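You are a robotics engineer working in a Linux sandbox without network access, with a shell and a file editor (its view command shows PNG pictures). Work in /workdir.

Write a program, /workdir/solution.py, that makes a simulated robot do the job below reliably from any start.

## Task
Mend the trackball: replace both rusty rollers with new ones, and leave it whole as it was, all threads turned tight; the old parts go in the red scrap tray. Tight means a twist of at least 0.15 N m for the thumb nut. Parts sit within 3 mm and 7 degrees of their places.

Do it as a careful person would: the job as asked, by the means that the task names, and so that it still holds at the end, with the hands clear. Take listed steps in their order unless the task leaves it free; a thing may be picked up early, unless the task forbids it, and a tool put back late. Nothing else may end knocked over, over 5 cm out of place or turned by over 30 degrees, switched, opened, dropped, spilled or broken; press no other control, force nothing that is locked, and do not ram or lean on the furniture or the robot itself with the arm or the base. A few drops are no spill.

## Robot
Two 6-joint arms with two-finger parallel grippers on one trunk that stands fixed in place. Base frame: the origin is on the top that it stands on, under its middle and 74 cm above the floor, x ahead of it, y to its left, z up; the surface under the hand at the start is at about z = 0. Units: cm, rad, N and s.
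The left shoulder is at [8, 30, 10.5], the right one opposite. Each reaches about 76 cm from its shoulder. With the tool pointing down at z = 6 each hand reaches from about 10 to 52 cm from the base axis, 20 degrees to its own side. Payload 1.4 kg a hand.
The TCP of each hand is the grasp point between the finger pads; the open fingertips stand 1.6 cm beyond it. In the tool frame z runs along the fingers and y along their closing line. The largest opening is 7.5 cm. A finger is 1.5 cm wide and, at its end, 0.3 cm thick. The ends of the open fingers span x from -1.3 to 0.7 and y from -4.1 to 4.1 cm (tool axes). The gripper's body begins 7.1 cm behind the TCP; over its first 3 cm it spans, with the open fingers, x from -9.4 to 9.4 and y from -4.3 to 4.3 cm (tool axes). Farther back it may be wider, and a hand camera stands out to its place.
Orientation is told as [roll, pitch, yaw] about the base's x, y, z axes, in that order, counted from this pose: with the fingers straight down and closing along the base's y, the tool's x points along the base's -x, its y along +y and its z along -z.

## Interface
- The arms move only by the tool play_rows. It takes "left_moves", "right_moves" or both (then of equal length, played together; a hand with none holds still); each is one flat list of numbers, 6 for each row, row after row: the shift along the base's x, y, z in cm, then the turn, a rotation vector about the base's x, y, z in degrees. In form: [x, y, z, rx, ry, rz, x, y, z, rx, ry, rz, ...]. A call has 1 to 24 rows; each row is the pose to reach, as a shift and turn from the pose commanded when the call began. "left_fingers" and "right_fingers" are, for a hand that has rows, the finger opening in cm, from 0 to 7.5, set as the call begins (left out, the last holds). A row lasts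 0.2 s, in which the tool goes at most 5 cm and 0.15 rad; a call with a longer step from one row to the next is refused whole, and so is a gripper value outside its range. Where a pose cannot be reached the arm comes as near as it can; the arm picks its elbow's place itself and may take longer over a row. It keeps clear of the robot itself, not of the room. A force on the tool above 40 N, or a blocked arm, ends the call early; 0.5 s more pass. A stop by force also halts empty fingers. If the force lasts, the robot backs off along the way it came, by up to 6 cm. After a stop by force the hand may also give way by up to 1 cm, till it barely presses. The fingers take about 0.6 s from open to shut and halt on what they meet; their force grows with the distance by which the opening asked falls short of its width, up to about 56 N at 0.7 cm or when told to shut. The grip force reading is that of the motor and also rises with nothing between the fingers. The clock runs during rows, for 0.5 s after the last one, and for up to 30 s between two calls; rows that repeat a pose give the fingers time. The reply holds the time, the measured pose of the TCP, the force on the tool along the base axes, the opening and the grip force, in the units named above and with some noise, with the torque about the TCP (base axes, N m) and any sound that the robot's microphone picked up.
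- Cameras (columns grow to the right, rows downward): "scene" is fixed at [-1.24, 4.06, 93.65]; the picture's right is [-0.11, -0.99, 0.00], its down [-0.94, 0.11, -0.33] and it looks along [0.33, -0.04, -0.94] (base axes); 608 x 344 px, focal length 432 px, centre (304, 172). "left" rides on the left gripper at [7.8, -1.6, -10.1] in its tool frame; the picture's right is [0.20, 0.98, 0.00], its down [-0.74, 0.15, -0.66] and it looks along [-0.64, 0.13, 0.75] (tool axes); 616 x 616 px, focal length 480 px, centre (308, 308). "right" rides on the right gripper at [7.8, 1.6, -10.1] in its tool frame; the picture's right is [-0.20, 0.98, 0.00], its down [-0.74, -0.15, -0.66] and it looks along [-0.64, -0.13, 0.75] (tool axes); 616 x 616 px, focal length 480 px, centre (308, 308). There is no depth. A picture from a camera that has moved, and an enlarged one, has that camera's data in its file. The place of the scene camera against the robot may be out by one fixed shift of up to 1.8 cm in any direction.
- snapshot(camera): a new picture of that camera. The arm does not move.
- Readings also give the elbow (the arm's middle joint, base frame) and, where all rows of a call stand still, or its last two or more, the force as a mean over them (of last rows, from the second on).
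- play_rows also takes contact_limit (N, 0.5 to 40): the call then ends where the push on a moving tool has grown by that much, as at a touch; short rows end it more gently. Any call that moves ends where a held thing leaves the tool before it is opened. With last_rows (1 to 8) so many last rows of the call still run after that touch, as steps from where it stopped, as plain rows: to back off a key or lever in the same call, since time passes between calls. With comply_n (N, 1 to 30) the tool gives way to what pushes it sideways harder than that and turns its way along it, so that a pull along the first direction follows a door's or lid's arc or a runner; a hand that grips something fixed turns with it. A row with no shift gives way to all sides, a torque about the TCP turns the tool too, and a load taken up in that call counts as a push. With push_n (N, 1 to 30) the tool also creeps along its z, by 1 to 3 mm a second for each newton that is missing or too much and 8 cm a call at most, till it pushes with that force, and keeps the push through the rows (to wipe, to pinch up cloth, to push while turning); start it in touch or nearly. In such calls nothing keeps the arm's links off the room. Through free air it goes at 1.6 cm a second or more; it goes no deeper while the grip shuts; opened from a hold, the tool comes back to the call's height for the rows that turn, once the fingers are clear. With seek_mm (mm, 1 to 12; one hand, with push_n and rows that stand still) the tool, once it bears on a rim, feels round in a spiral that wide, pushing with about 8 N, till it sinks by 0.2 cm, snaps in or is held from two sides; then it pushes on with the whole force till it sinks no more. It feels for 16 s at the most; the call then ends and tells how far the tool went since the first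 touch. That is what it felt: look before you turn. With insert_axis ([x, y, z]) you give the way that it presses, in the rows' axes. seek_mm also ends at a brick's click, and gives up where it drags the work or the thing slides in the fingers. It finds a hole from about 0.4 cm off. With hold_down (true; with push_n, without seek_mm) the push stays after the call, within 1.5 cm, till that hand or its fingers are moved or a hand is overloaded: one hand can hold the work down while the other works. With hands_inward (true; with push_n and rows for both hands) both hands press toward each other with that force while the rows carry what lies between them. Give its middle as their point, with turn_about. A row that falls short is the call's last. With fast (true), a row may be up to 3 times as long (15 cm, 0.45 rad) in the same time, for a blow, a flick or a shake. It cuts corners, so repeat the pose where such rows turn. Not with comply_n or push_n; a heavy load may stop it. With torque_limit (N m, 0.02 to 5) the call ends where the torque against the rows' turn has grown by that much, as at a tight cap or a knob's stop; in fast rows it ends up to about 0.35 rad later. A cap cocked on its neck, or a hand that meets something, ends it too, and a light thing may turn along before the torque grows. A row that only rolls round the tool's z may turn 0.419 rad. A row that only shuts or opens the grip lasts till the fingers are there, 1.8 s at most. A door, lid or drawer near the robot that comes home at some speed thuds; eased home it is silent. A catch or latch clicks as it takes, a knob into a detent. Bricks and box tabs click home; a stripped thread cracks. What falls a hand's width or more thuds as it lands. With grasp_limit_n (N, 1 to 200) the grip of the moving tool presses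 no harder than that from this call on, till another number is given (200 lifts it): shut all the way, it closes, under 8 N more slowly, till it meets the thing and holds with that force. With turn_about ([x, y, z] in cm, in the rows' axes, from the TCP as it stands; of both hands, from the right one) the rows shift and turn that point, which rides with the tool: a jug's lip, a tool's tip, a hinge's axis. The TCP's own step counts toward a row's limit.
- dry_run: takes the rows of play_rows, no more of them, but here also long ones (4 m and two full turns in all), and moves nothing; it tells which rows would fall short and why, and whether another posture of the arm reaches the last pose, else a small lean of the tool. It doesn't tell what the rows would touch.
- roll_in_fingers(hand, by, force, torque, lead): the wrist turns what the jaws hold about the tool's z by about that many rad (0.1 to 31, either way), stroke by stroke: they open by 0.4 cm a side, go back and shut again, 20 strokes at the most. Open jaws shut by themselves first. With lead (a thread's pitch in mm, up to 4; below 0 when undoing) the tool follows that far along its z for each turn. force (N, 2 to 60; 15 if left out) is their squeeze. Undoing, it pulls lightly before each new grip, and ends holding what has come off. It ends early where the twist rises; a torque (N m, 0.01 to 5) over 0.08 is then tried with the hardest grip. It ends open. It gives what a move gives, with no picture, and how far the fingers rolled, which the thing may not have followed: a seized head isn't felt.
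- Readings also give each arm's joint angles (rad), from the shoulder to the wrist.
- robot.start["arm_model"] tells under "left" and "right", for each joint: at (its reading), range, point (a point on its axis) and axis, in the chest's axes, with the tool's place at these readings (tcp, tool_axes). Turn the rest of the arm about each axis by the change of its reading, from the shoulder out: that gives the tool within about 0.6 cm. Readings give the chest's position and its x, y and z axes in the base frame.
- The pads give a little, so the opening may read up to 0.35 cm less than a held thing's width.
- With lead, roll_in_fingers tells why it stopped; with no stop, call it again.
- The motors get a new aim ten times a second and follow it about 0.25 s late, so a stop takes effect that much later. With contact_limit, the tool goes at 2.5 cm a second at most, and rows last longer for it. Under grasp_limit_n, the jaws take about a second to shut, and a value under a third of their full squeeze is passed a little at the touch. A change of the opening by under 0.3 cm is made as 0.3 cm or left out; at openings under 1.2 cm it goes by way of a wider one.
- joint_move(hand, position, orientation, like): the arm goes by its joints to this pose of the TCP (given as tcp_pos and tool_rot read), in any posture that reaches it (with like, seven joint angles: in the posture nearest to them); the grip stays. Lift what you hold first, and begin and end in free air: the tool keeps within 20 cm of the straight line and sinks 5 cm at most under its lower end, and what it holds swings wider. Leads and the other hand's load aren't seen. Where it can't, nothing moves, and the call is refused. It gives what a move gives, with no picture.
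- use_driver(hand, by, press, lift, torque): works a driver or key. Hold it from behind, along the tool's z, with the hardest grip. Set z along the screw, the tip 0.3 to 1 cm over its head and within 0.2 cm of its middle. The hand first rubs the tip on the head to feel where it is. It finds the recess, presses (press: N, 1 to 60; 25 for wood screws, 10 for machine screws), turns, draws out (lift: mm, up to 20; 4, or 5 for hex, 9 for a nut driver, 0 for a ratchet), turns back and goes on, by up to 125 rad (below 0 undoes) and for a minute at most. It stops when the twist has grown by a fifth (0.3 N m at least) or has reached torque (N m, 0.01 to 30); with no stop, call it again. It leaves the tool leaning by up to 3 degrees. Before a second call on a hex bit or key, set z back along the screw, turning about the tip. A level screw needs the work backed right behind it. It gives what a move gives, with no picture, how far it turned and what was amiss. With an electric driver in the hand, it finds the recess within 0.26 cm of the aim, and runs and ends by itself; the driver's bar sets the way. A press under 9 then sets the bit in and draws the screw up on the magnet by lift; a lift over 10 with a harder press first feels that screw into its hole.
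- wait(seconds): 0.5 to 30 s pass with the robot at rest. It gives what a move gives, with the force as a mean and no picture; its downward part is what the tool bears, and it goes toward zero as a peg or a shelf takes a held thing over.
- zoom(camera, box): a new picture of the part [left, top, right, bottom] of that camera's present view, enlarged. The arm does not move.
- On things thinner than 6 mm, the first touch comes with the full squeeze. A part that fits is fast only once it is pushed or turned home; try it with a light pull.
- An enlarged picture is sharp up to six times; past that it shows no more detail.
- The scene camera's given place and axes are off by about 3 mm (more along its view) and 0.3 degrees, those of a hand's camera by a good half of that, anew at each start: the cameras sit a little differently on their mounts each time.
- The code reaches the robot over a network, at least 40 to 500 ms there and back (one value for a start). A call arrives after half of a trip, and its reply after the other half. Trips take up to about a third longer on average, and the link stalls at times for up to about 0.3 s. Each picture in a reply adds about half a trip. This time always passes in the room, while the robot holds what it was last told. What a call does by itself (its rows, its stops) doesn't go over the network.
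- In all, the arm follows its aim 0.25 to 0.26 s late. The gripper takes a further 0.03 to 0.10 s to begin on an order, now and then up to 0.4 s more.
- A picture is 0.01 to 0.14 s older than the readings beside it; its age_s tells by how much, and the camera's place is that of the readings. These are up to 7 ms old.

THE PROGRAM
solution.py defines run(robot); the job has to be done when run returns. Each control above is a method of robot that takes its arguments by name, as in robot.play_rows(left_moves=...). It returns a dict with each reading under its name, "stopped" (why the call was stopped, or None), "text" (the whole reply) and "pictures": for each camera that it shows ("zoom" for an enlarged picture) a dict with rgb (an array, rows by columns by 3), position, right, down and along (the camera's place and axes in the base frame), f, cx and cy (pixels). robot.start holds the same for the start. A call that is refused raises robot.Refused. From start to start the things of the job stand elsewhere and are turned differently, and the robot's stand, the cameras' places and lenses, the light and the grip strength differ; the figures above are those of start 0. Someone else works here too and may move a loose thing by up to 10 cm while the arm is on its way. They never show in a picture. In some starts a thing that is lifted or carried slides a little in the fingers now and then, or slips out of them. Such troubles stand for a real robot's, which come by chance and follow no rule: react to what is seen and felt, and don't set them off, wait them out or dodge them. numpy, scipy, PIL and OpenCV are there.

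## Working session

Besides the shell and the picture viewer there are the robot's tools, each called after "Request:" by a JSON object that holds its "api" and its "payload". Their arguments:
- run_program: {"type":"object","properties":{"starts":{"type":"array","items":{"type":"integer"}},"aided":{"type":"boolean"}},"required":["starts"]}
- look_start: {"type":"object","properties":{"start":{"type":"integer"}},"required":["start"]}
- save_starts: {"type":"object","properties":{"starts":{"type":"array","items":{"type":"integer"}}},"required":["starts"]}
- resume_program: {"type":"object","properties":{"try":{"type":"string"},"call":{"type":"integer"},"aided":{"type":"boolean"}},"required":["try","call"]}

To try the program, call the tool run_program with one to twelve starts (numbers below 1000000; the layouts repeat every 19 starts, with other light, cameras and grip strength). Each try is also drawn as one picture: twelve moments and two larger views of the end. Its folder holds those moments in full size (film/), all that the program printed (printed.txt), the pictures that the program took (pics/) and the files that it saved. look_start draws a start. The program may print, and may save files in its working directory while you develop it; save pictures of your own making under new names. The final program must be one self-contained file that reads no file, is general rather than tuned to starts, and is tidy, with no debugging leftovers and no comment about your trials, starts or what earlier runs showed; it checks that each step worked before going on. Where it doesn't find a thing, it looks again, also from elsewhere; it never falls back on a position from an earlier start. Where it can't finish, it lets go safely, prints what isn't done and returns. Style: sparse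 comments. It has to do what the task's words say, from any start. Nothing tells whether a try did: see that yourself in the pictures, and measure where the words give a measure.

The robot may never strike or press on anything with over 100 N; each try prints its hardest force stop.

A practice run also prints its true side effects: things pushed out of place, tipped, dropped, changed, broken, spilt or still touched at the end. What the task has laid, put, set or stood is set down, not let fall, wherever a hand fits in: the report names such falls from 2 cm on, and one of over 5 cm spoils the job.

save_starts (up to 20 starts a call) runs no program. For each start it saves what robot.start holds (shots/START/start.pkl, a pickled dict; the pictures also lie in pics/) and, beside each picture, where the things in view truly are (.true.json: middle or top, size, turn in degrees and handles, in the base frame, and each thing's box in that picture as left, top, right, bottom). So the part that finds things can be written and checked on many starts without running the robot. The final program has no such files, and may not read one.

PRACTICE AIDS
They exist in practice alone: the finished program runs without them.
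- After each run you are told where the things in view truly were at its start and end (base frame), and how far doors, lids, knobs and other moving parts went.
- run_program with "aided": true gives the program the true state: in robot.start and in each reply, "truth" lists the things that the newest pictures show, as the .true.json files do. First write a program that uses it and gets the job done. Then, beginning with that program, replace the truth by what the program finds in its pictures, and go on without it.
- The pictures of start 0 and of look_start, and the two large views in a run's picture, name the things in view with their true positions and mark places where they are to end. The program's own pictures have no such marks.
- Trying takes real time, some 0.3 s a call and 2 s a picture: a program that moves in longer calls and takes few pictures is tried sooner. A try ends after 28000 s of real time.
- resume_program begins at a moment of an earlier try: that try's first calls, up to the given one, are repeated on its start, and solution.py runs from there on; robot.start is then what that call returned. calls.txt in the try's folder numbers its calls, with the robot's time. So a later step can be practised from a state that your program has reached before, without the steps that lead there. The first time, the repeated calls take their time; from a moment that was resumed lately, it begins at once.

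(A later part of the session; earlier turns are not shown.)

```bash
cd /workdir && cat -n src/f_job.py | sed -n 1,280p
```

```text
     1	
     2	
     3	# ---------------------------------------------------------------- the job
     4	
     5	class Job(Bench):
     6	    """The steps of the repair. Each starts from what is known, so it can be begun again after a mishap."""
     7	
     8	    def stance(self, arm, thing, held, places):
     9	        """The best of the (cost, pose) places for a thing so held, as (cost, pose, spin), or None."""
    10	        part = thing.part
    11	        options = [(cost, pose, spin) for cost, pose in places for spin in part.spins]
    12	        tools = np.array([pose @ spin for _, pose, spin in options]) @ inv(held)
    13	        out = tools[:, :2, 3] - arm.shoulder[:2]
    14	        twist = np.abs(wrap(facing(tools.transpose(1, 2, 0)) - heading(out.T)))
    15	        lean = np.arccos(np.clip(-tools[:, 2, 2], -1, 1))
    16	        costs = np.array([o[0] for o in options]) + 2 * lean + 0.1 * twist ** 2
    17	        within = (twist < 2.1) & (lean < 0.75) & (norm(out, axis=1) < 58)
    18	        keep = np.flatnonzero(within & self.apart(arm, tools[:, :3, 3]))
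    19	        keep = keep[np.argsort(costs[keep])[:300]]
    20	        if not len(keep):
    21	            return None
    22	        points = hand_points(part.across(held), part.across(held) + SPARE)
    23	        room = self.room(arm, thing, np.array([apply(M, points) for M in tools[keep]]))
    24	        wanted = np.interp(points[:, 2], (-7, 0, TIP), (1.6, 0.6, 0.25))
    25	        costs[keep] += 3 * np.maximum(1 - room / wanted, 0).max(1) ** 2
    26	        sight = np.linspace(apply(held, part.key), arm.lens[:3, 3], 14)[2:10]
    27	        clear = self.room(arm, thing, np.array([apply(M, sight) for M in tools[keep]])).min(1)
    28	        costs[keep] += 3 * np.maximum(1 - clear / 0.6, 0) ** 2
    29	        keep = keep[room.min(1) > -0.1]
    30	        margin = 0.02 if thing is self.load else 0.05
    31	        for k in keep[np.argsort(costs[keep])]:
    32	            if all(arm.solve(raised(tools[k], h), margin) is not None for h in (min(part.rise, 4.5), 0)):
    33	                return costs[k], options[k][1], options[k][2]
    34	
    35	    def ways(self, holds):
    36	        return [(cost, arm, held) for arm in self.arms for cost, held in holds]
    37	
    38	    def plan(self, thing, places, ways=None):
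    39	        """How to take a thing so that it can be put at one of the places: (cost, arm, held, spin), or None."""
    40	        best = None
    41	        for cost, arm, held in ways or self.ways(TIPPING_HOLDS if thing.fallen else thing.part.holds):
    42	            failed = [hold is held for hand, hold in thing.tried if hand is arm]
    43	            if len(failed) > 2:
    44	                continue
    45	            cost += 0.3 * (arm is not self.arm) + 0.5 * sum(failed)
    46	            take = (not best or cost < best[0]) and self.stance(arm, thing, held, [(cost, thing.pose)])
    47	            give = take and (not best or take[0] < best[0]) and self.stance(arm, thing, held, places)
    48	            if give and (not best or take[0] + give[0] < best[0]):
    49	                best = take[0] + give[0], arm, held, take[2]
    50	        return best
    51	
    52	    def vacant(self, thing, places, margin, most=16):
    53	        """The best of the (cost, pose) places at which a thing has room."""
    54	        skin, poses = thing.part.shape.skin, np.array([pose for _, pose in places])
    55	        group = Group([item for item in self.shapes(thing) if item[0] is not BOARD] + [LEAFLET])
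    56	        P = skin @ poses[:, :3, :3].transpose(0, 2, 1) + poses[:, None, :3, 3]
    57	        room = group.distance(P.reshape(-1, 3)).reshape(len(poses), -1).min(1)
    58	        costs = np.array([cost for cost, _ in places]) + 2 * np.maximum(1 - room / margin, 0) ** 2
    59	        for k, pose in enumerate(poses):
    60	            under = thing.part.shape.bounds.distance(apply(inv(pose), CELLS)) < 1.2
    61	            costs[k] += 0.3 * np.sum(self.clutter[under] ** 3)
    62	        return [(costs[k], poses[k]) for k in np.argsort(costs) if room[k] > 0.3][:most]
    63	
    64	    def spots(self, thing):
    65	        """Free places on the board at which to leave a thing."""
    66	        part = thing.part
    67	        if part is COVER:
    68	            places = [(0.04 * abs(x + 2) + 0.03 * abs(y), part.lying(x, y))
    69	                      for x, y in grid(range(-8, 9), np.r_[-30:-14, 15:31]) if (x + y) % 2 == 0]
    70	            return self.vacant(thing, places, 1.5)
    71	        points = [p for p in grid(range(-12, 12, 2), range(-30, 31, 2)) if np.abs(p).max() > 10]
    72	        if part is NUT:
    73	            places = [(0.03 * norm(p - thing.pose[:2, 3]), part.lying(*p)) for p in points]
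    74	            if thing.fallen:
    75	                return self.tipped(self.vacant(thing, places, 7, 4))
    76	            return [(cost + 4 * drop, raised(pose, drop))
    77	                    for cost, pose in self.vacant(thing, places, 3.5, 6) for drop in (0, 0.25, 0.5)]
    78	        right = self.arms[1]
    79	        places = [(0.03 * norm(p - (-10, -6)), part.lying(*p, right.outward(p))) for p in points if p[1] < 8]
    80	        return [(cost + 0.2 * abs(twist), pose @ inv(part.rest) @ flat(0, 0, 0, twist) @ part.rest)
    81	                for cost, pose in self.vacant(thing, places, 4.5, 6) for twist in (0, -0.8, 0.8, -1.55, 1.55)]
    82	
    83	    @staticmethod
    84	    def tipped(places):
    85	        """Ways to stand a fallen nut at places: from 40 degrees it drops upright, from 100 onto its rim."""
    86	        out = []
    87	        for extra, tilt in ((0, 0), (0.6, 40), (3, 90), (3.5, 100), (9, 180)):
    88	            pose = spun(Y, tilt) @ frame(-NUT_MIDDLE)
    89	            pose = raised(pose, -apply(pose, NUT.shape.skin)[:, 2].min())
    90	            out += [(cost + extra, place @ spun(Z, yaw) @ pose) for cost, place in places for yaw in range(0, 360, 20)]
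    91	        return out
    92	
    93	    def tray_spots(self, thing):
    94	        places = []
    95	        for x, y in grid(np.arange(-4.5, 4.6, 1.5), (-1.5, 0, 1.5)):
    96	            p = apply(self.tray.pose, (x, y, TRAY_FLOOR + 0.1))
    97	            p[2] = max(p[2], ground(p) + TRAY_FLOOR + 0.1)
    98	            overhang = ground(p + np.sign(p) * (1.5, 1.5, 0)) < p[2] - 1
    99	            for yaw in np.arange(4) * np.pi / 2 + heading(self.tray.pose[:3, 0]):
   100	                centred = RUSTY.lying(p[0], p[1], yaw, p[2]) @ frame(0.7 * X)
   101	                places.append((3 * overhang + 0.3 * abs(abs(x) - 3) / 3, centred))
   102	        self.clutter[self.tray.part.shape.bounds.distance(apply(inv(self.tray.pose), CELLS)) < 1] = 0
   103	        return self.vacant(thing, places, 1.6, 30)
   104	
   105	    def take(self, thing, places, ways=None):
   106	        """Picks a thing up so that it can be put at one of the places."""
   107	        part = thing.part
   108	        for _ in range(3):
   109	            self.find(thing)
   110	            plan, before = self.plan(thing, places, ways), thing.pose
   111	            if not plan:
   112	                thing.tried.clear()
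   113	                self.inspect(thing)
   114	                raise Mishap(f"no hand can get at a {part.name}")
   115	            _, arm, held, spin = plan
   116	            self.use(arm)
   117	            grasp, width = spin @ inv(held), part.across(held)
   118	            thing.tried.append((arm, held))
   119	            self.travel(arm.above(thing.pose @ grasp, 4.5), width + SPARE)
   120	            self.locate(thing, thing.seated and not thing.at(BALL_REST))
   121	            if thing.near(before, 0.7):
   122	                break
   123	            thing.tried.pop()
   124	        for height in (2.0, 0.5):
   125	            before = thing.pose
   126	            self.descend(thing.pose @ grasp, height, 0.08)
   127	            self.locate(thing)
   128	            if not thing.near(before, 1.25):
   129	                raise Mishap(f"a {part.name} has moved")
   130	        if thing.threaded and thing.seated:
   131	            raise Mishap("a nut is still on its stud")
   132	        self.descend(thing.pose @ grasp, 0, 0.05)
   133	        if all(abs(arm.grip(0, part.force) - width) > 0.4 for _ in range(2)):
   134	            raise Mishap(f"the fingers missed a {part.name}")
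   135	        self.lift(thing, thing.pose @ spin)
   136	        thing.tried.clear()
   137	
   138	    def lift(self, thing, pose):
   139	        arm = self.arm
   140	        self.load, self.held, thing.seated = thing, inv(arm.tool) @ pose, False
   141	        top = raised(arm.tool, thing.part.rise)
   142	        arm.slide(raised(arm.tool, 1.0), 0.4)
   143	        arm.slide(top, 1.0)
   144	        self.check_load()
   145	        thing.threaded = False
   146	
   147	    def descend(self, goal, height, within):
   148	        goal = raised(goal, height)
   149	        if not self.arm.slide(goal, 0.7) or norm(self.arm.settle(goal, within)[:3]) > 0.6:
   150	            raise Mishap("the hand was stopped on its way down")
   151	
   152	    def line_up(self, pose, stops):
   153	        """Brings the load over a pose, then down by stages."""
   154	        self.travel(self.arm.above(pose @ inv(self.held), self.load.part.rise))
   155	        self.check_load()
   156	        for height in stops:
   157	            self.descend(pose @ inv(self.held), height, 0.04)
   158	            self.check_load()
   159	
   160	    def let_go(self, pose):
   161	        arm, thing = self.arm, self.load
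   162	        thing.pose, self.load = pose, None
   163	        arm.grip(arm.width + SPARE)
   164	        arm.slide(raised(arm.tool, 2.5), 0.8)
   165	        self.locate(thing)
   166	
   167	    def landing(self, places, drops=(0, 0.3, 0.6)):
   168	        """The stance in which to let go of the load: a little above its place if the fingertips stand out below it."""
   169	        for drop in drops:
   170	            choice = self.stance(self.arm, self.load, self.held, [(cost, raised(pose, drop)) for cost, pose in places])
   171	            if choice:
   172	                return choice
   173	
   174	    def put(self, places, stops=()):
   175	        choice = self.landing(places, [0]) if stops else self.landing(places)
   176	        if not choice:
   177	            raise Mishap(f"a {self.load.part.name} can't be put down as it is held")
   178	        _, place, spin = choice
   179	        self.line_up(place @ spin, stops)
   180	        self.arm.slide(raised(place @ spin @ inv(self.held), -0.05), 0.5)
   181	        self.let_go(place)
   182	
   183	    def hold(self, thing, places, ways=None):
   184	        """Sees to it that a thing is in the hand in a way that suits one of the places."""
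   185	        if self.load is thing and not self.stance(self.arm, thing, self.held, places):
   186	            self.put(self.spots(thing))
   187	        if self.load is not thing:
   188	            self.take(thing, places, ways)
   189	
   190	    def set_aside(self, thing):
   191	        if self.load is not thing:
   192	            self.take(thing, self.spots(thing))
   193	        self.put(self.spots(thing))
   194	
   195	    def seat(self, thing, seat, ways=None):
   196	        if not thing.at(seat):
   197	            self.hold(thing, [(0, seat)], ways)
   198	            self.put([(0, seat)], thing.part.stops)
   199	        if not thing.at(seat):
   200	            self.inspect(thing)
   201	        if not thing.at(seat):
   202	            raise Mishap(f"a {thing.part.name} does not sit right")
   203	
   204	    def in_tray(self, roller):
   205	        """Whether a roller lies within the tray's walls, with neither end propped on them."""
   206	        if roller.lost or roller is self.load:
   207	            return False
   208	        ends = apply(inv(self.tray.pose) @ roller.pose, [-3 * X, 1.7 * X])
   209	        propped = (ends[:, 2] > 2.3) & np.any(np.abs(ends[:, :2]) > (6.6, 4.15), 1)
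   210	        return np.all(np.abs(ends.mean(0)) < (7, 4.6, 3)) and not propped.any()
   211	
   212	    def scrap(self, roller):
   213	        self.find(self.tray, roller)
   214	        if not self.in_tray(roller):
   215	            self.hold(roller, self.tray_spots(roller))
   216	            self.inspect(self.tray)
   217	            self.put(self.tray_spots(roller))
   218	        if not self.in_tray(roller):
   219	            raise Mishap("a rusty roller is not in the tray")
   220	
   221	    def fit_roller(self):
   222	        """Seats one new roller, held with its disc toward the camera; one that lies the wrong way is turned first."""
   223	        ways = self.ways(SEATING_HOLDS)
   224	        seats = [seat for seat in SEATS if not any(roller.at(seat) for roller in self.new)]
   225	        if self.load:
   226	            self.set_aside(self.load)
   227	        for _ in range(3):
   228	            rollers = [roller for roller in self.new if not roller.seated]
   229	            if rollers and all(roller.lost for roller in rollers):
   230	                self.find(rollers[0])
   231	            rollers = [roller for roller in rollers if not roller.lost and not roller.seated]
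   232	            if not rollers:
   233	                return
   234	            choices = [(self.plan(roller, [(0, seat)], ways), roller, seat) for seat in seats for roller in rollers]
   235	            choices = [(plan[0] + (seat is SEATS[1]), roller, seat) for plan, roller, seat in choices if plan]
   236	            if choices:
   237	                return self.seat(*min(choices, key=lambda choice: choice[0])[1:], ways)
   238	            self.set_aside(rollers[0])
   239	        raise Mishap("a new roller can't be brought to its bearings")
   240	
   241	    def fit_ball(self):
   242	        """Puts the ball back. If it has gone astray, the rollers are seen to first."""
   243	        self.find(self.ball)
   244	        if not self.ball.seated and self.ball is not self.load:
   245	            self.seat(self.ball, BALL_REST)
   246	            for roller in self.new:
   247	                self.inspect(roller)
   248	        for _ in range(sum(not roller.seated for roller in self.new)):
   249	            self.fit_roller()
   250	        self.seat(self.ball, BALL_SEAT)
   251	
   252	    # ------------------------------------------------------------ the nuts
   253	
   254	    @staticmethod
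   255	    def span(arm, held, stud, margin):
   256	        """The least and the greatest yaw through which an arm can turn a nut so held, off its joints' stops."""
   257	        out, top, ends = arm.outward(stud[:3, 3]), (*stud[:2, 3], LID_Z + 1), []
   258	        for side in (-1, 1):
   259	            twist = 0.0
   260	            while twist < 2 and arm.solve(flat(*top, out + side * twist) @ inv(held), margin) is not None:
   261	                twist += 0.1
   262	            ends.append(out + side * (twist - 0.1))
   263	        return ends
   264	
   265	    def stroke(self, held, stud):
   266	        for margin in (0.04, 0.025, 0.01):
   267	            low, high = self.span(self.arm, held, stud, margin)
   268	            if high - low > 0.9:
   269	                return low, high
   270	        raise Mishap("a nut can't be turned as it is held")
   271	
   272	    def strokes(self, stud, holds):
   273	        """The ways to hold a nut on a stud; those that turn it farthest cost least."""
   274	        ways = [(cost, np.ptp(self.span(arm, held, stud, 0.05)), arm, held) for cost, arm, held in self.ways(holds)]
   275	        if max(way[1] for way in ways) <= 1:
   276	            raise Mishap("no hand can turn a nut")
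   277	        return [(4 + cost - span, arm, held) for cost, span, arm, held in ways if span > 1]
   278	
   279	    def reach_nut(self, nut, holds):
   280	        """Sets the open fingers round a nut on its stud. Gives the hold and the ends of the stroke."""
```

```bash
cd /workdir && cat -n src/f_job.py | sed -n 280,540p
```

```text
   280	        """Sets the open fingers round a nut on its stud. Gives the hold and the ends of the stroke."""
   281	        for _ in range(2):
   282	            _, arm, held = min(self.strokes(nut.pose, holds), key=lambda way: way[0] + 0.4 * (way[1] is not self.arm))
   283	            self.use(arm)
   284	        yaws = self.stroke(held, nut.pose)
   285	        grasp = flat(0, 0, 0, np.mean(yaws)) @ inv(held)
   286	        self.travel(arm.above(nut.pose @ grasp, 2.5), NUT.opening)
   287	        self.gauge(nut)
   288	        self.descend(nut.pose @ grasp, 1.2, 0.15)
   289	        self.descend(nut.pose @ grasp, 0, 0.2)
   290	        return held, *yaws
   291	
   292	    def gauge(self, nut):
   293	        """Measures how far a nut stands above the cover."""
   294	        view = self.look(nut, True)
   295	        ray = unit(apply(nut.pose, NUT_MIDDLE) - view.pose[:3, 3])  # the camera is least sure of its distance
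   296	        slack = np.c_[np.diag([0.03, 0.03, 0.2, 0.01, 0.01, 1e-3]), np.r_[0.2 * ray, 0, 0, 0]]
   297	        fit = match(view, NUT, nut.pose, slack, 0.45)
   298	        if fit:
   299	            nut.pose = raised(nut.pose, slack[2, 2] * fit.u[2])
   300	        else:
   301	            self.locate(nut)
   302	        if not nut.seated:
   303	            raise Mishap("a nut is not on its stud")
   304	        return nut.pose[2, 3] - LID_Z
   305	
   306	    def wind_back(self, nut, held, yaw, measure=False):
   307	        """Opens the fingers and takes them back round a nut for the next stroke."""
   308	        self.wind(nut, held, yaw, 0, 2, opening=NUT.opening, grasp_limit_n=200)
   309	        for arm in self.arms:
   310	            arm.allow(0.015, 0.004, play=True)
   311	        if measure:
   312	            self.gauge(nut)
   313	        else:
   314	            self.look(needed=True)
   315	        self.arm.settle(nut.pose @ flat(0, 0, 0, yaw) @ inv(held), 0.1, 3)
   316	        return nut.pose[2, 3] - LID_Z
   317	
   318	    def wind(self, nut, held, end, lead=0.0, pause=0, step=0.42, **options):
   319	        """Turns the hand about a nut's axis to a yaw, rising by the lead. Gives the angle turned."""
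   320	        arm = self.arm
   321	        start, path = arm.yaw_at(nut.pose), [arm.q]
   322	        for yaw in np.linspace(start, end, int(abs(end - start) / step) + 2)[1:]:
   323	            pose = raised(nut.pose, (yaw - start) * lead) @ flat(0, 0, 0, yaw)
   324	            path.append(arm.invert(pose @ inv(held), path[-1], arm.true))
   325	        if any(q is None for q in path):
   326	            raise Mishap("a nut can't be turned from here")
   327	        arm.follow(path[:1] * pause + path[1:], learn=False, fast=step > 0.15, **options)
   328	        turned = arm.yaw_at(nut.pose) - start
   329	        nut.pose = raised(nut.pose, turned * lead)
   330	        return turned
   331	
   332	    def stud_from_hand(self, nut):
   333	        view = self.arm.look()
   334	        view.screens = Group(self.loose() + AROUND + [(NUT.shape, raised(nut.pose, h)) for h in (0, 0.5)])
   335	        fit = Fit([view], Group(self.case(nut)), HERE, np.r_[[0.2] * 3, [0.015] * 3]).search()
   336	        return apply(inv(self.arm.tool) @ fit.pose, nut.pose[:3, 3])
   337	
   338	    def is_free(self, nut):
   339	        """Pulls lightly on a gripped nut, by stages, and sees whether the case stays behind."""
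   340	        arm = self.arm
   341	        start, before = arm.tool, self.stud_from_hand(nut)
   342	        for rise in (0.3, 0.7):
   343	            for _ in range(3):
   344	                if gap(arm.tool, start)[2] < rise:
   345	                    arm.send([arm.aim + arm.line(raised(arm.tool, 0.35))[-1] - arm.q])
   346	            if gap(arm.tool, start)[2] < 0.6 * rise or self.stud_from_hand(nut)[2] - before[2] < 0.6 * rise:
   347	                arm.slide(start, learn=False)
   348	                return False
   349	        return True
   350	
   351	    def unscrew(self, nut):
   352	        held, low, high = self.reach_nut(nut, NUT.holds)
   353	        counted = max(nut.pose[2, 3] - LID_Z, 0)
   354	        for _ in range(24):
   355	            height = self.wind_back(nut, held, low, True)
   356	            grasp = inv(self.arm.tool) @ nut.pose @ flat(0, 0, 0, low)
   357	            opening = 1.6 if counted < 0.07 or height < 0.05 else 2.0
   358	            counted += LEAD * self.wind(nut, held, high, LEAD, 2, opening=opening)
   359	            if max(nut.pose[2, 3] - LID_Z, counted) > THREAD - 0.08 and self.is_free(nut):
   360	                self.arm.grip(0, NUT.force)
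   361	                return self.lift(nut, self.arm.tool @ frame(grasp[:3, 3] * (1, 0, 1), held[:3, :3]))
   362	        raise Mishap("a nut does not come off")
   363	
   364	    def remove_nut(self, nut):
   365	        self.find(nut)
   366	        if nut.seated:
   367	            self.unscrew(nut)
   368	        if self.load is nut or np.abs(nut.pose[:2, 3]).max() < HALF + 2:
   369	            self.set_aside(nut)
   370	        if np.abs(nut.pose[:2, 3]).max() < HALF + 1:
   371	            raise Mishap("a nut is still on the trackball")
   372	
   373	    def start_nut(self, nut, stud):
   374	        """Presses a nut on its stud and turns it till a light pull shows that the thread has caught."""
   375	        top = raised(stud, THREAD)
   376	        self.hold(nut, [(0, top)], self.strokes(stud, NUT.holds))
   377	        arm = self.arm
   378	        for offset in ((0, 0), (0.1, 0), (-0.05, 0.09), (-0.05, -0.09)):
   379	            low, high = self.stroke(self.held, stud)
   380	            start = top @ flat(*offset, 0, high)
   381	            self.line_up(start, NUT.stops)
   382	            self.descend(start @ inv(self.held), 0, 0.04)
   383	            arm.slide(raised(start @ inv(self.held), -0.4), learn=False)
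   384	            nut.pose, nut.seated, nut.threaded, self.load = top @ flat(*offset, -0.4), True, True, None
   385	            self.wind(nut, self.held, low, LEAD, step=0.14)
   386	            nut.pose = raised(top, (low - high) * LEAD)
   387	            arm.slide(nut.pose @ flat(*offset, 0, low) @ inv(self.held), learn=False)
   388	            if not self.is_free(nut):
   389	                arm.grip(NUT.opening)
   390	                return
   391	            self.lift(nut, arm.tool @ self.held)
   392	        raise Mishap("a nut does not catch its thread")
   393	
   394	    def twist_home(self, nut, held, end):
   395	        """Turns a gripped nut on in small steps. True once it steadily takes the wanted twist."""
   396	        arm, twists = self.arm, [0.0, 0.0]
   397	        for yaw in np.arange(arm.yaw_at(nut.pose) - 0.08, end, -0.08):
   398	            self.wind(nut, held, yaw)
   399	            twists.append(arm.reply[arm.hand + "_ft_torque"][2])
   400	            if np.median(twists[-3:]) > np.interp(np.sum(np.greater(twists, 0.2)), (3, 13), TIGHT):
   401	                return True
   402	            if len(twists) > 7 and max(twists[-4:]) < 0.14:
   403	                break
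   404	        return False
   405	
   406	    def tighten(self, nut):
   407	        """Runs a nut down till it takes the wanted twist twice, the second time at once from a fresh grip."""
   408	        counted, met, tight = nut.pose, False, False
   409	        held, low, high = self.reach_nut(nut, TIGHTENING_HOLDS)
   410	        arm, nut.pose = self.arm, counted
   411	        for _ in range(24):
   412	            nut.pose = raised(nut.pose, max(LID_Z - nut.pose[2, 3], 0))
   413	            start = min(high, max(arm.yaw_at(nut.pose), low + 1.0)) if met else high
   414	            if self.wind_back(nut, held, start) > 0.04 + (high - low) * LEAD and not met:
   415	                self.wind(nut, held, low, LEAD, 2, opening=2.0)
   416	                continue
   417	            arm.grip(0)
   418	            if not met:
   419	                self.wind(nut, held, low + 0.3, LEAD, step=0.08, torque_limit=0.12)
   420	            met, again = self.twist_home(nut, held, low), met
   421	            arm.grip(0)
   422	            tight = met and again and start - arm.yaw_at(nut.pose) < 0.5
   423	            if tight:
   424	                break
   425	        arm.grip(NUT.opening)
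   426	        arm.slide(raised(arm.tool, 2.5), 0.8)
   427	        if self.gauge(nut) > THREAD / 2 or not tight:
   428	            raise Mishap("a nut is not tight on the cover")
   429	
   430	    def fit_nut(self, nut, stud):
   431	        """Starts and tightens a nut. One found high on its stud may only be perched there, so it is started anew."""
   432	        self.find(nut)
   433	        if nut.seated and nut.pose[2, 3] - LID_Z > THREAD / 2:
   434	            self.unscrew(nut)
   435	        for _ in range(5):
   436	            if nut.fallen:
   437	                self.set_aside(nut)
   438	        if nut.fallen:
   439	            raise Mishap("a fallen nut can't be stood upright")
   440	        if not nut.seated:
   441	            self.start_nut(nut, next(M for M in [stud] + STUDS if not any(other.at(M) for other in self.nuts)))
   442	        self.tighten(nut)
   443	
   444	    # ------------------------------------------------------------ the whole
   445	
   446	    def unload(self):
   447	        """Sets the load down without relying on how it sits in the hand."""
   448	        arm, thing = self.arm, self.load
   449	        choice = self.landing(self.spots(thing))
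   450	        if choice:
   451	            self.travel(arm.above(choice[1] @ choice[2] @ inv(self.held), thing.part.rise))
   452	        skin = apply(arm.tool @ self.held, thing.part.shape.skin)
   453	        arm.slide(raised(arm.tool, 0.2 - np.min(skin[:, 2] - self.height(skin))), 0.4, contact_limit=12)
   454	        thing.pose, thing.lost, self.load = arm.tool @ self.held, True, None
   455	
   456	    def recover(self, keep=True):
   457	        """Lets go of what is not properly held and draws the hand back."""
   458	        arm, thing = self.arm, self.load
   459	        if thing:
   460	            try:
   461	                self.check_load()
   462	            except Mishap:
   463	                keep = False
   464	            if arm.width < 0.6 * thing.part.width:
   465	                thing.lost, self.load = True, None
   466	        if self.load and not keep:
   467	            self.draw_back()
   468	            self.unload()
   469	        if not self.load and arm.width < 7:
   470	            arm.grip(arm.width + 1.2)
   471	        self.draw_back()
   472	
   473	    def draw_back(self):
   474	        arm = self.arm
   475	        arm.follow(blend(arm.q, arm.lifted(arm.q, min(arm.tool[2, 3] + 3, 12)), 0.03))
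   476	
   477	    def attempt(self, step, *things):
   478	        """Does a step, beginning it again after a mishap. False if it can't be done."""
   479	        for tries in range(8):
   480	            for arm in self.arms:
   481	                arm.allow(0.08, 0.003)
   482	            try:
   483	                if tries and self.arm:
   484	                    self.recover(keep=tries % 3 > 0)
   485	                step(*things)
   486	                return True
   487	            except (Mishap, self.robot.Refused) as mishap:
   488	                print(f"Mishap: {mishap}")
   489	        return False
   490	
   491	    def prepare(self):
   492	        for arm in self.arms:
   493	            arm.find_mount(self.robot.start["pictures"][arm.hand])
   494	            arm.follow(blend(arm.q, arm.parked))
   495	
   496	    def check_scrap(self, roller):
   497	        if roller is not self.load:
   498	            self.inspect(roller)
   499	        self.scrap(roller)
   500	
   501	    def stand_clear(self):
   502	        if self.arm:
   503	            self.recover(keep=False)
   504	        self.rest()
   505	
   506	    def steps(self):
   507	        """The steps, each with what it gets done."""
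   508	        yield "making ready", self.prepare
   509	        yield "finding the trackball", self.find_board
   510	        yield "finding the tray and the new rollers", self.hunt, self.tray, *self.new
   511	        for thing in [self.tray] + self.new:
   512	            yield "finding the tray and the new rollers", self.inspect, thing
   513	        for nut in self.nuts[::-1]:
   514	            yield "taking the nuts off", self.remove_nut, nut
   515	        yield "taking the cover off", self.set_aside, self.cover
   516	        yield "taking the ball out", self.seat, self.ball, BALL_REST
   517	        for roller in self.rusty:
   518	            yield "scrapping the rusty rollers", self.scrap, roller
   519	        for _ in SEATS:
   520	            yield "fitting the new rollers", self.fit_roller
   521	        yield "putting the ball back", self.fit_ball
   522	        yield "putting the cover back", self.seat, self.cover, HERE
   523	        for nut, stud in zip(self.nuts, STUDS):
   524	            yield "turning the nuts on tight", self.fit_nut, nut, stud
   525	        for roller in self.rusty:
   526	            yield "checking the scrap tray", self.check_scrap, roller
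   527	
   528	
   529	def run(robot):
   530	    job = Job(robot)
   531	    steps = list(job.steps())
   532	    while steps and job.attempt(*steps[0][1:]):
   533	        steps.pop(0)
   534	    undone = list(dict.fromkeys(step[0] for step in steps))
   535	    if not job.attempt(job.stand_clear):
   536	        undone.append("moving the hands clear")
   537	    print("Not done: " + "; ".join(undone) if undone else "The trackball is mended.")
```

```bash
cd /workdir && cat -n src/e_bench.py
```

```text
     1	
     2	
     3	# ---------------------------------------------------------------- keeping track of the bench
     4	
     5	def grid(xs, ys):
     6	    return np.stack(np.meshgrid(xs, ys), -1).reshape(-1, 2).astype(float)
     7	
     8	
     9	CELLS = grid(np.arange(-14, 14.1), np.arange(-36, 36.1))
    10	CELLS = np.c_[CELLS, np.full(len(CELLS), BOARD_Z)]
    11	LOOKOUTS = np.array([(-14, -26), (-20, -12), (0, -14), (6, -28), (10, -4), (0, 0),
    12	                     (8, 10), (-4, 12), (-12, -4), (-18, 4), (-12, 24), (4, 26)], float)
    13	
    14	
    15	class Thing:
    16	    """A part and its pose. Seated things serve as landmarks; a lost one has to be found before it is used.
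    17	
    18	    A nut counts as threaded from when it is seated till it has been pulled free and seen in the hand.
    19	    """
    20	
    21	    def __init__(self, part, pose=None):
    22	        self.part, self.pose = part, pose
    23	        self.seated, self.lost = pose is not None, pose is None
    24	        self.missed, self.tried, self.fallen, self.threaded = [], [], False, part is NUT
    25	
    26	    def seen_at(self, pose):
    27	        self.pose, self.lost, self.seated = pose, False, False
    28	        for seat in self.part.seats:
    29	            if self.part is NUT:
    30	                foot = apply(pose, NUT_MIDDLE) - NUT_MIDDLE
    31	                seat = raised(seat, np.clip(foot[2] - LID_Z, 0, THREAD))
    32	            shift, angle = self.part.off(pose, seat)
    33	            sits = shift < (0.7 if seat is BALL_REST else 0.25) and angle < 0.08  # the ring has play against the case
    34	            if sits or self.threaded and norm(foot - seat[:3, 3]) < 0.75:
    35	                self.pose, self.seated, self.threaded = seat, True, self.part is NUT
    36	        self.fallen = self.part is NUT and self.pose[2, 2] < 0.8
    37	
    38	    def near(self, pose, within):
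    39	        return np.dot(self.part.off(self.pose, pose), (1, 3.5)) < within
    40	
    41	    def miss(self):
    42	        self.lost, self.seated = True, False
    43	        self.missed.append(self.pose[:3, 3])
    44	        raise Mishap(f"a {self.part.name} is not where it was")
    45	
    46	    def at(self, seat):
    47	        return self.seated and norm(self.pose[:2, 3] - seat[:2, 3]) < 0.3
    48	
    49	
    50	class Bench:
    51	    """What is known of the things, the looks that keep it true, and safe ways for the arms between them."""
    52	
    53	    def __init__(self, robot):
    54	        self.robot, self.arms = robot, []
    55	        self.arms += [Arm(robot, hand, self.arms) for hand in HANDS]
    56	        self.arm = self.load = self.held = None
    57	        self.clutter = np.full(len(CELLS), 0.3)
    58	        self.cover, self.ball, self.tray = Thing(COVER, HERE), Thing(BALL, BALL_SEAT), Thing(TRAY)
    59	        self.nuts, self.rusty = [Thing(NUT, M) for M in STUDS], [Thing(RUSTY, M) for M in SEATS]
    60	        self.new = [Thing(NEW), Thing(NEW)]
    61	        self.things = [self.cover, self.ball, self.tray] + self.nuts + self.rusty + self.new
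    62	
    63	    def case(self, but=None):
    64	        """The base and what is seated in it."""
    65	        things = [t for t in self.things if t.seated and t is not but and not t.at(BALL_REST)
    66	                  and not (self.cover.seated and t.part in (NEW, RUSTY))]
    67	        return [(BASE, HERE)] + ([] if self.cover.seated else INSIDE) + [(t.part.shape, t.pose) for t in things]
    68	
    69	    def loose(self, but=None):
    70	        things = [t for t in self.things if t is not but and not t.lost and (not t.seated or t.at(BALL_REST))]
    71	        return [(t.part.shape, t.pose) for t in things] + ([] if self.cover.seated else [IDLER])
    72	
    73	    def shapes(self, but=None):
    74	        return AROUND + self.case(but) + self.loose(but)
    75	
    76	    def height(self, P, but=None):
    77	        """The height of what a loose thing would lie on."""
    78	        z = np.where(np.abs(P[:, :2]).max(1) < HALF, RIM_Z if but is self.cover else FLOOR_Z, ground(P))
    79	        for thing, half, top in ((self.tray, (7.3, 4.85), TRAY_FLOOR), (self.cover, (HALF, HALF), LID_Z)):
    80	            if not thing.lost and thing not in (self.load, but):
    81	                z[np.all(np.abs(apply(inv(thing.pose), P)[:, :2]) < half, 1)] = thing.pose[2, 3] + top
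    82	        return z
    83	
    84	    def resting(self, thing, pose):
    85	        return thing.part.levelled(pose, self.height(pose[None, :3, 3], thing)[0])
    86	
    87	    def nearest(self, point):
    88	        return min(self.arms, key=lambda arm: norm(arm.shoulder[:2] - point))
    89	
    90	    def idle_hand(self, arm):
    91	        other = self.arms[arm is self.arms[0]]
    92	        return other.true(other.parked)[0]
    93	
    94	    def apart(self, arm, P):
    95	        """Whether a hand at these points keeps well away from the other one."""
    96	        return norm(P[..., :2] - self.idle_hand(arm)[:2, 3], axis=-1) > 20
    97	
    98	    def room(self, arm, but, P):
    99	        """How far points are from all that an arm must not touch."""
   100	        group = Group(self.shapes(but) + [(HAND, self.idle_hand(arm)), LEAFLET, WALL, (TRUNK, arm.stand)])
   101	        return np.minimum(group.distance(P.reshape(-1, 3)).reshape(P.shape[:-1]), P[..., 2])
   102	
   103	    def travel(self, goal, opening=None):
   104	        """Takes the working arm to joint angles, no higher than it must."""
   105	        arm, best = self.arm, None
   106	        points = hand_points(arm.width, opening or arm.width)
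   107	        if self.load:
   108	            points = np.vstack([points, apply(self.held, self.load.part.shape.skin)])
   109	        for height in np.arange(min(arm.tool[2, 3], arm.true(goal)[0][2, 3]), 19, 1.5):
   110	            level = [arm.lifted(q, height) for q in [arm.q] + blend(arm.q, goal)]
   111	            path = blend(arm.q, level[0], 0.04) + level + level[-1:] + blend(level[-1], goal, 0.04)
   112	            room = self.room(arm, self.load, np.array([apply(arm.true(q)[0], points) for q in level])).min(1)
   113	            room = np.minimum(room, [arm.elbow_room(q) for q in level])
   114	            cost = np.sum(np.maximum(1.6 - room, 0) ** 2) + 0.1 * height
   115	            if best is None or cost < best[0]:
   116	                best = cost, path
   117	            if room.min() > 1.6:
   118	                break
   119	        if not arm.follow(best[1], opening=opening):
   120	            raise Mishap("the arm was stopped on its way")
   121	
   122	    def rest(self):
   123	        if self.arm and np.abs(self.arm.q - self.arm.parked).max() > 0.1:
   124	            self.travel(self.arm.parked)
   125	
   126	    def use(self, arm):
   127	        if arm is not self.arm:
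   128	            self.rest()
   129	            self.arm = arm
   130	        if not arm.calibrated:
   131	            for twist in (0, 0.8, -0.8):
   132	                self.peer((0, 0), twist, 14 if twist else 16, needed=True)
   133	            arm.calibrated = True
   134	
   135	    def hover(self, point, twist, height):
   136	        """Takes the hand to where its camera looks down on a place. False if it can't get there."""
   137	        arm = self.arm
   138	        out, opening = arm.outward(point), arm.width if self.load else 7.5
   139	        for offset in grid((-3, -6, -9, 0, 3), (0, 5, -5)):
   140	            goal = arm.upright(apply(flat(*point, 0, out), (*offset, height)), out + twist)
   141	            if goal is None or not self.apart(arm, goal[:3, 3]):
   142	                continue
   143	            if self.room(arm, self.load, apply(goal, hand_points(arm.width, opening))).min() > 2.5:
   144	                self.travel(arm.solve(goal))
   145	                if arm.width < opening - 1:
   146	                    arm.grip(opening)
   147	                return True
   148	        return False
   149	
   150	    def peer(self, point, twist=0.0, height=13, needed=False):
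   151	        return self.look(needed=needed) if self.hover(point, twist, height) else None
   152	
   153	    def look(self, but=None, needed=False):
   154	        """A hand picture, whose landmarks correct the arm; its screens are all things but one."""
   155	        arm = self.arm
   156	        view, case = arm.look(), self.case(but)
   157	        if self.load:
   158	            self.load.pose = arm.tool @ self.held
   159	        others = self.loose() + ([(but.part.shape, but.pose)] if but and but.seated else [])
   160	        view.screens = Group(others + AROUND)
   161	        if not arm.sight(view, Group(case), False) and needed and len(view.edges(Group(case), HERE)) > 100:
   162	            arm.allow(1.5, 0.05)
   163	            if not arm.sight(view, Group(case), False, 0.45):
   164	                for each in self.arms:
   165	                    each.allow(3, 0.08)
   166	                    each.calibrated = False
   167	                raise Mishap("the trackball was not where it had been")
   168	        view.screens = Group(others + case)
   169	        arm.sight(view, Group(AROUND), True)
   170	        if self.load:
   171	            self.load.pose = arm.tool @ self.held
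   172	        self.note_clutter(view)
   173	        view.screens = Group(self.shapes(but))
   174	        return view
   175	
   176	    def note_clutter(self, view):
   177	        view.screens = Group(self.shapes())
   178	        seen = view.sees(CELLS + 0.05 * Z) & (norm(CELLS - view.pose[:3, 3], axis=1) < view.f / 12)
   179	        self.clutter[seen] += 0.6 * (1 - view.share("bare", CELLS[seen, None]) - self.clutter[seen])
   180	
   181	    def find_board(self):
   182	        """Looks down on the bench with either hand till the trackball shows."""
   183	        for arm in self.arms:
   184	            self.rest()
   185	            self.arm = arm
   186	            for x, y in ((33, 3), (33, 16), (33, -10), (22, 3)):
   187	                for each in self.arms:
   188	                    each.base = flat(-x, -y)
   189	                if not self.hover((0, 0), 0, 18):
   190	                    continue
   191	                fits = detect(arm.look(), WHOLE, lambda P: np.zeros(len(P)), lambda P: norm(P[:, :2], axis=1) < 14)
   192	                if fits:
   193	                    pose = max(fits, key=lambda fit: fit.quality).pose
   194	                    arm.base = inv(flat(*pose[:2, 3], 0, heading(pose[:3, 0]))) @ arm.base
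   195	                    self.use(arm)
   196	                    for each in self.arms:
   197	                        each.base = each.base if each is arm else arm.stand
   198	                    return
   199	        raise Mishap("the trackball is not to be seen")
   200	
   201	    def scene_views(self):
   202	        """Enlarged pictures of the bench from the scene camera, lined up on the trackball, less the arms."""
   203	        whole, views = View(self.robot.start["pictures"]["scene"]), []
   204	        whole.pose = self.arm.stand @ whole.pose
   205	        for centre in grid((-26, -4, 18), (6, -13, -32))[:, ::-1]:
   206	            uv = whole.project(np.c_[centre + 13 * grid((-1, 1), (-1, 1)), [2] * 4])
   207	            corners = np.r_[np.clip(uv.min(0), 0, whole.size - 20), np.clip(uv.max(0), 20, whole.size)]
   208	            view = View(self.robot.zoom(camera="scene", box=[int(c) for c in corners])["pictures"]["zoom"])
   209	            view.pose, view.screens = self.arm.stand @ view.pose, Group(self.loose())
   210	            for arm in self.arms:
   211	                joints = arm.joints(arm.q)
   212	                for link in zip(joints, joints[1:]):
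   213	                    view.block(np.vstack([joint + LINK.skin() for joint in link]), 1)
   214	                for solid in HAND.solids:
   215	                    view.block(apply(arm.tool, solid.skin()), 1)
   216	            views.append(view)
   217	        fit = Fit(views, Group(AROUND + self.case()), HERE, np.r_[1.5, 1.5, 1.0, 0.005, 0.005, 0.03]).search()
   218	        for view in views:
   219	            view.pose = inv(fit.pose) @ view.pose
   220	            self.note_clutter(view)
   221	        return views
   222	
   223	    def outlooks(self, near):
   224	        """Pictures in which to search: near a place, from the scene camera, then where the board isn't seen bare."""
   225	        if near is not None:
   226	            for twist in (0, 1.3, -1.3):
   227	                yield self.peer(near, twist)
   228	        self.rest()
   229	        yield from self.scene_views()
   230	        for twist in (0, 1.4, -1.4):
   231	            points = list(LOOKOUTS)
   232	            while points:
   233	                point = points.pop(np.argmax([self.clutter[norm(CELLS[:, :2] - p, axis=1) < 9].mean() for p in points]))
   234	                if not self.load:
   235	                    self.use(self.nearest(point))
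   236	                yield self.peer(point, twist)
   237	
   238	    def spot(self, view, thing):
   239	        """The best fit of a thing anywhere in a view, other than where something else is."""
   240	        part, eye = thing.part, view.pose[:3, 3]
   241	        discs = [apply(t.pose, t.part.key) - eye for t in self.new + self.rusty if part is NUT and not t.lost]
   242	
   243	        def allowed(P):
   244	            off_trunk = norm(P[:, :2] - self.arm.stand[:2, 3], axis=1) > 6
   245	            return np.all(np.abs(P[:, :2] + (12, 0)) < (29, 44), 1) & off_trunk
   246	
   247	        def stands_alone(fit):
   248	            sunk = np.mean(view.screens.distance(apply(fit.pose, part.shape.skin)) < -0.8 * part.grain)
   249	            ray = unit(apply(fit.pose, part.key) - eye)  # a roller's disc looks much like a nut
   250	            return (part is COVER or sunk < 0.1) and all(norm(np.cross(ray, disc)) > 1 for disc in discs)
   251	
   252	        view.screens = Group(self.shapes(thing) + [LEAFLET])
   253	        fits = detect(view, part, lambda P: self.height(P, thing), allowed)
   254	        return self.likeliest(thing, [f for f in fits if f.quality > 0.5 and f.share > 0.4 and stands_alone(f)])
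   255	
   256	    def trust(self, thing, fit):
   257	        """How far a fit is to be believed: less if little of it shows, if it can't lie so, or where it was missed."""
   258	        shift, tilt = thing.part.off(fit.pose, self.resting(thing, fit.pose))
   259	        missed = sum(norm(fit.pose[:3, 3] - p) < 1.5 for p in thing.missed)
   260	        odd = 0.25 * max(tilt - 0.3, 0) + 0.15 * np.clip(shift - 0.5, 0, 1)
   261	        return fit.weakest * min(fit.share / 0.7, 1) ** 0.3 - 0.06 * missed - odd
   262	
   263	    def likeliest(self, thing, fits):
   264	        twins = [t.pose[:3, 3] for t in self.things if t.part is thing.part and t is not thing and not t.lost]
   265	        fits = [fit for fit in fits if fit and all(norm(fit.pose[:3, 3] - p) > 2 for p in twins)]
   266	        return max(fits, key=lambda fit: self.trust(thing, fit), default=None)
   267	
   268	    def hunt(self, *things):
   269	        """Searches for those of the things that are lost; the longer it takes, the less sure a find need be."""
   270	        finds = {thing: [] for thing in things if thing.lost}
   271	        if not finds:
   272	            return
   273	        last = next(iter(finds)).pose
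   274	        for count, view in enumerate(self.outlooks(None if last is None else last[:2, 3])):
   275	            for thing in list(finds):
   276	                finds[thing].append(view and self.spot(view, thing))
   277	                best = self.likeliest(thing, finds[thing])
   278	                if best and self.trust(thing, best) > 0.56 - 0.008 * count:
   279	                    thing.seen_at(best.pose)
   280	                    del finds[thing]
   281	            if not finds:
   282	                return
   283	        raise Mishap(f"a {next(iter(finds)).part.name} is not to be found")
   284	
   285	    def find(self, *things):
   286	        for thing in things:
   287	            if thing.lost:
   288	                self.inspect(thing)
   289	
   290	    def inspect(self, thing):
   291	        """Measures a thing from close by, and from other sides till two measures agree."""
   292	        self.hunt(thing)
   293	        if not self.load:
   294	            self.use(self.nearest(thing.pose[:2, 3]))
   295	        for height, twist in ((10, 0), (10, 1), (10, -1), (14, 0), (14, 1), (14, -1)):
   296	            if self.hover(thing.pose[:2, 3], twist, height) and self.confirm(thing):
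   297	                return
   298	        if not self.confirm(thing):
   299	            thing.miss()
   300	
   301	    def confirm(self, thing):
   302	        before, fit = thing.pose, self.locate(thing)
   303	        return fit and fit.share > 0.45 and thing.near(before, 1.6)
   304	
   305	    def locate(self, thing, needed=False):
   306	        """Measures a thing's pose from where the hand is. None if it is hidden from there."""
   307	        part, guess = thing.part, thing.pose
   308	        view = self.look(thing, needed)
   309	        turns = np.array([0.2, 0.2, 0.3]) / (1 + 5 * part.grain)
   310	        fit = match(view, part, guess, part.slack(guess, (0.35, 0.35, 0.25), turns))
   311	        if not fit and view.shown(part.shape, guess) < 0.35:
   312	            return None
   313	        if not fit or fit.quality < 0.5:
   314	            other = self.spot(view, thing)
   315	            fit = other if other and self.trust(thing, other) > 0.46 else fit
   316	        if not fit:
   317	            thing.miss()
   318	        if part is NUT:
   319	            # only its hub tells which way up a nut is
   320	            other = match(view, NUT, fit.pose @ OVERTURNED, NUT.slack(fit.pose, [0.2] * 3, [0.05] * 3))
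   321	            if other and other.count * (other.quality - 0.3) > fit.count * (fit.quality - 0.3) + 4:
   322	                fit = other
   323	        thing.seen_at(fit.pose)
   324	        if thing.seated:
   325	            self.arm.sight(view, Group([(part.shape, thing.pose)]), thing.at(BALL_REST))
   326	        else:
   327	            level = self.resting(thing, fit.pose)
   328	            shift, angle = part.off(fit.pose, level)
   329	            if shift < 0.3 and angle < 0.07:
   330	                slack = part.slack(level, (0.2, 0.2, 0.08), (0.012, 0.012, 0.1))
   331	                thing.pose = Fit([view], part.shape, level, slack).refine((3, 2, 2)).pose
   332	        return fit
   333	
   334	    def check_load(self):
   335	        """Measures how the load sits in the hand."""
   336	        arm, thing = self.arm, self.load
   337	        part, view = thing.part, self.look()
   338	        view.screens = Group([])
   339	        slack = part.slack(thing.pose, (0.1, 0.04, 0.1), (0.015, 0.03, 0.015), arm.tool[:3, :3])
   340	        still = match(view, part, thing.pose, slack, 0.3, 0.48, wide=False)
   341	        slid = match(view, part, thing.pose, 4 * slack, 0.3, 0.55)
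   342	        fit = slid if slid and (not still or slid.quality > still.quality + 0.04) else still
   343	        if not fit or arm.width < 0.6 * part.width:
   344	            raise Mishap(f"a {part.name} is not properly in the hand")
   345	        thing.pose, self.held = fit.pose, inv(arm.tool) @ fit.pose
```

```bash
cd /workdir && ls runs/058_start317 runs/058_start317/pics | tail -30; tail -20 runs/058_start317/printed.txt; tail -12 runs/058_start317/calls.txt | cut -c1-600
```

```text
218_left.json
218_left.png
220_left.json
220_left.png
223_left.json
223_left.png
228_left.json
228_left.png
237_left.json
237_left.png
239_left.json
239_left.png
243_left.json
243_left.png
246_left.json
246_left.png
248_left.json
248_left.png
250_left.json
250_left.png
258_left.json
258_left.png
260_left.json
260_left.png
270_left.json
270_left.png
274_left.json
274_left.png
278_right.json
278_right.png
    self.hold(roller, self.tray_spots(roller))
    ~~~~~~~~~^^^^^^^^^^^^^^^^^^^^^^^^^^^^^^^^^
  File "solution.py", line 1559, in hold
    self.take(thing, places, ways)
    ~~~~~~~~~^^^^^^^^^^^^^^^^^^^^^
  File "solution.py", line 1491, in take
    self.locate(thing, thing.seated and not thing.at(BALL_REST))
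    ~~~~~~~~~~~^^^^^^^^^^^^^^^^^^^^^^^^^^^^^^^^^^^^^^^^^^^^^^^^^
  File "solution.py", line 1334, in locate
    view = self.look(thing, needed)
  File "solution.py", line 1182, in look
    view, case = arm.look(), self.case(but)
                 ~~~~~~~~^^
  File "solution.py", line 970, in look
    self.moved_to(self.invert(view.pose @ inv(self.stated_mount), self.q, self.read))
    ~~~~~~~~~~~~~^^^^^^^^^^^^^^^^^^^^^^^^^^^^^^^^^^^^^^^^^^^^^^^^^^^^^^^^^^^^^^^^^^^^
  File "solution.py", line 860, in moved_to
    keep[6:12] = np.exp(-norm((q - self.q) * (1, 1, 1, 1, 1, 0.3)) / 0.25)
                               ~~^~~~~~~~
TypeError: unsupported operand type(s) for -: 'NoneType' and 'float'
233 346.0 s play_rows
234 346.8 s play_rows
235 347.6 s play_rows
236 348.3 s play_rows
237 348.4 s snapshot
238 349.7 s play_rows
239 350.7 s play_rows
240 352.1 s play_rows
241 352.2 s snapshot
242 359.9 s play_rows
243 364.3 s play_rows
244 364.4 s snapshot
```

Request:
{"api": "save_starts", "payload": {"starts": [317]}}

```text
shots/317: start.pkl, pics/000_scene.true.json, pics/000_right.true.json, pics/000_left.true.json
```

```bash
cd /workdir && ls runs/058_start317; cat runs/058_start317/printed.txt | head -40; cat runs/058_start317/pics/278_right.json; cat runs/058_start317/pics/274_left.json; cat harness.py | head -40
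```

```text
calls.txt
film
film.png
pics
printed.txt
solution.py
Traceback (most recent call last):
  File "solution.py", line 1903, in run
    while steps and job.attempt(*steps[0][1:]):
                    ~~~~~~~~~~~^^^^^^^^^^^^^^^
  File "solution.py", line 1856, in attempt
    step(*things)
    ~~~~^^^^^^^^^
  File "solution.py", line 1586, in scrap
    self.hold(roller, self.tray_spots(roller))
    ~~~~~~~~~^^^^^^^^^^^^^^^^^^^^^^^^^^^^^^^^^
  File "solution.py", line 1559, in hold
    self.take(thing, places, ways)
    ~~~~~~~~~^^^^^^^^^^^^^^^^^^^^^
  File "solution.py", line 1491, in take
    self.locate(thing, thing.seated and not thing.at(BALL_REST))
    ~~~~~~~~~~~^^^^^^^^^^^^^^^^^^^^^^^^^^^^^^^^^^^^^^^^^^^^^^^^^
  File "solution.py", line 1334, in locate
    view = self.look(thing, needed)
  File "solution.py", line 1182, in look
    view, case = arm.look(), self.case(but)
                 ~~~~~~~~^^
  File "solution.py", line 970, in look
    self.moved_to(self.invert(view.pose @ inv(self.stated_mount), self.q, self.read))
    ~~~~~~~~~~~~~^^^^^^^^^^^^^^^^^^^^^^^^^^^^^^^^^^^^^^^^^^^^^^^^^^^^^^^^^^^^^^^^^^^^
  File "solution.py", line 860, in moved_to
    keep[6:12] = np.exp(-norm((q - self.q) * (1, 1, 1, 1, 1, 0.3)) / 0.25)
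                               ~~^~~~~~~~
TypeError: unsupported operand type(s) for -: 'NoneType' and 'float'
{"position": [37.08, -2.18, 17.68], "right": [-0.978, 0.1809, -0.1039], "down": [0.0318, 0.6215, 0.7828], "along": [0.2062, 0.7622, -0.6135], "f": 479.9, "cx": 308.0, "cy": 308.0, "age_s": 0.021}{"position": [37.35, 22.32, 18.26], "right": [-0.0019, 0.9973, -0.0728], "down": [0.768, 0.0481, 0.6386], "along": [0.6404, -0.0547, -0.7661], "f": 479.9, "cx": 308.0, "cy": 308.0, "age_s": 0.021}import pickle, numpy as np, cv2, os, sys, time, io, functools
import job, dv
np.set_printoptions(precision=2,suppress=True,linewidth=170)
class Rec:
    """Wraps the robot: counts calls, keeps replies."""
    def __init__(s,robot,n=0):
        s.r=robot; s.start=robot.start; s.Refused=robot.Refused; s.n=n; s.log=[]; s.t=0
    def __getattr__(s,name):
        f=getattr(s.r,name)
        def call(**kw):
            s.n+=1
            r=f(**kw); s.t=r.get('time',s.t)
            s.log.append((s.n,name,kw,{k:v for k,v in r.items() if k!='pictures'}))
            ex=[l for l in r['text'].split('\n') if not l.startswith(('left_','right_','chest','time','stops so far')) and 'allow a turn' not in l]
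            if name not in('snapshot','zoom') and (ex or r['stopped']): say('!!',name,r['stopped'],' | '.join(ex)[:300])
            return r
        return call
REC=[None]; LOG=[None]
def say(*a):
    if LOG[0] is None: LOG[0]=open('trace.txt','a',buffering=1)
    print('#%d'%(REC[0].n if REC[0] else 0),*a,file=LOG[0])
def named():
    out={}
    for k,v in vars(job).items():
        if isinstance(v,job.Part): out[k]=v; out[k+'.shape']=v.shape
        elif isinstance(v,job.Shape): out[k]=v
    for k in ('CRADLES','INSIDE'):
        for i,x in enumerate(getattr(job,k)): out['%s%d'%(k,i)]=x[0]
    out['IDLER0']=job.IDLER[0]
    return out
class P(pickle.Pickler):
    def persistent_id(s,o):
        if isinstance(o,Rec): return 'robot'
        if isinstance(o,(job.Part,job.Shape)):
            for k,v in named().items():
                if v is o: return k
class U(pickle.Unpickler):
    def persistent_load(s,k): return REC[0] if k=='robot' else named()[k]
def dump(o,path): P(open(path,'wb')).dump(o)
def load(path): return U(open(path,'rb')).load()
```

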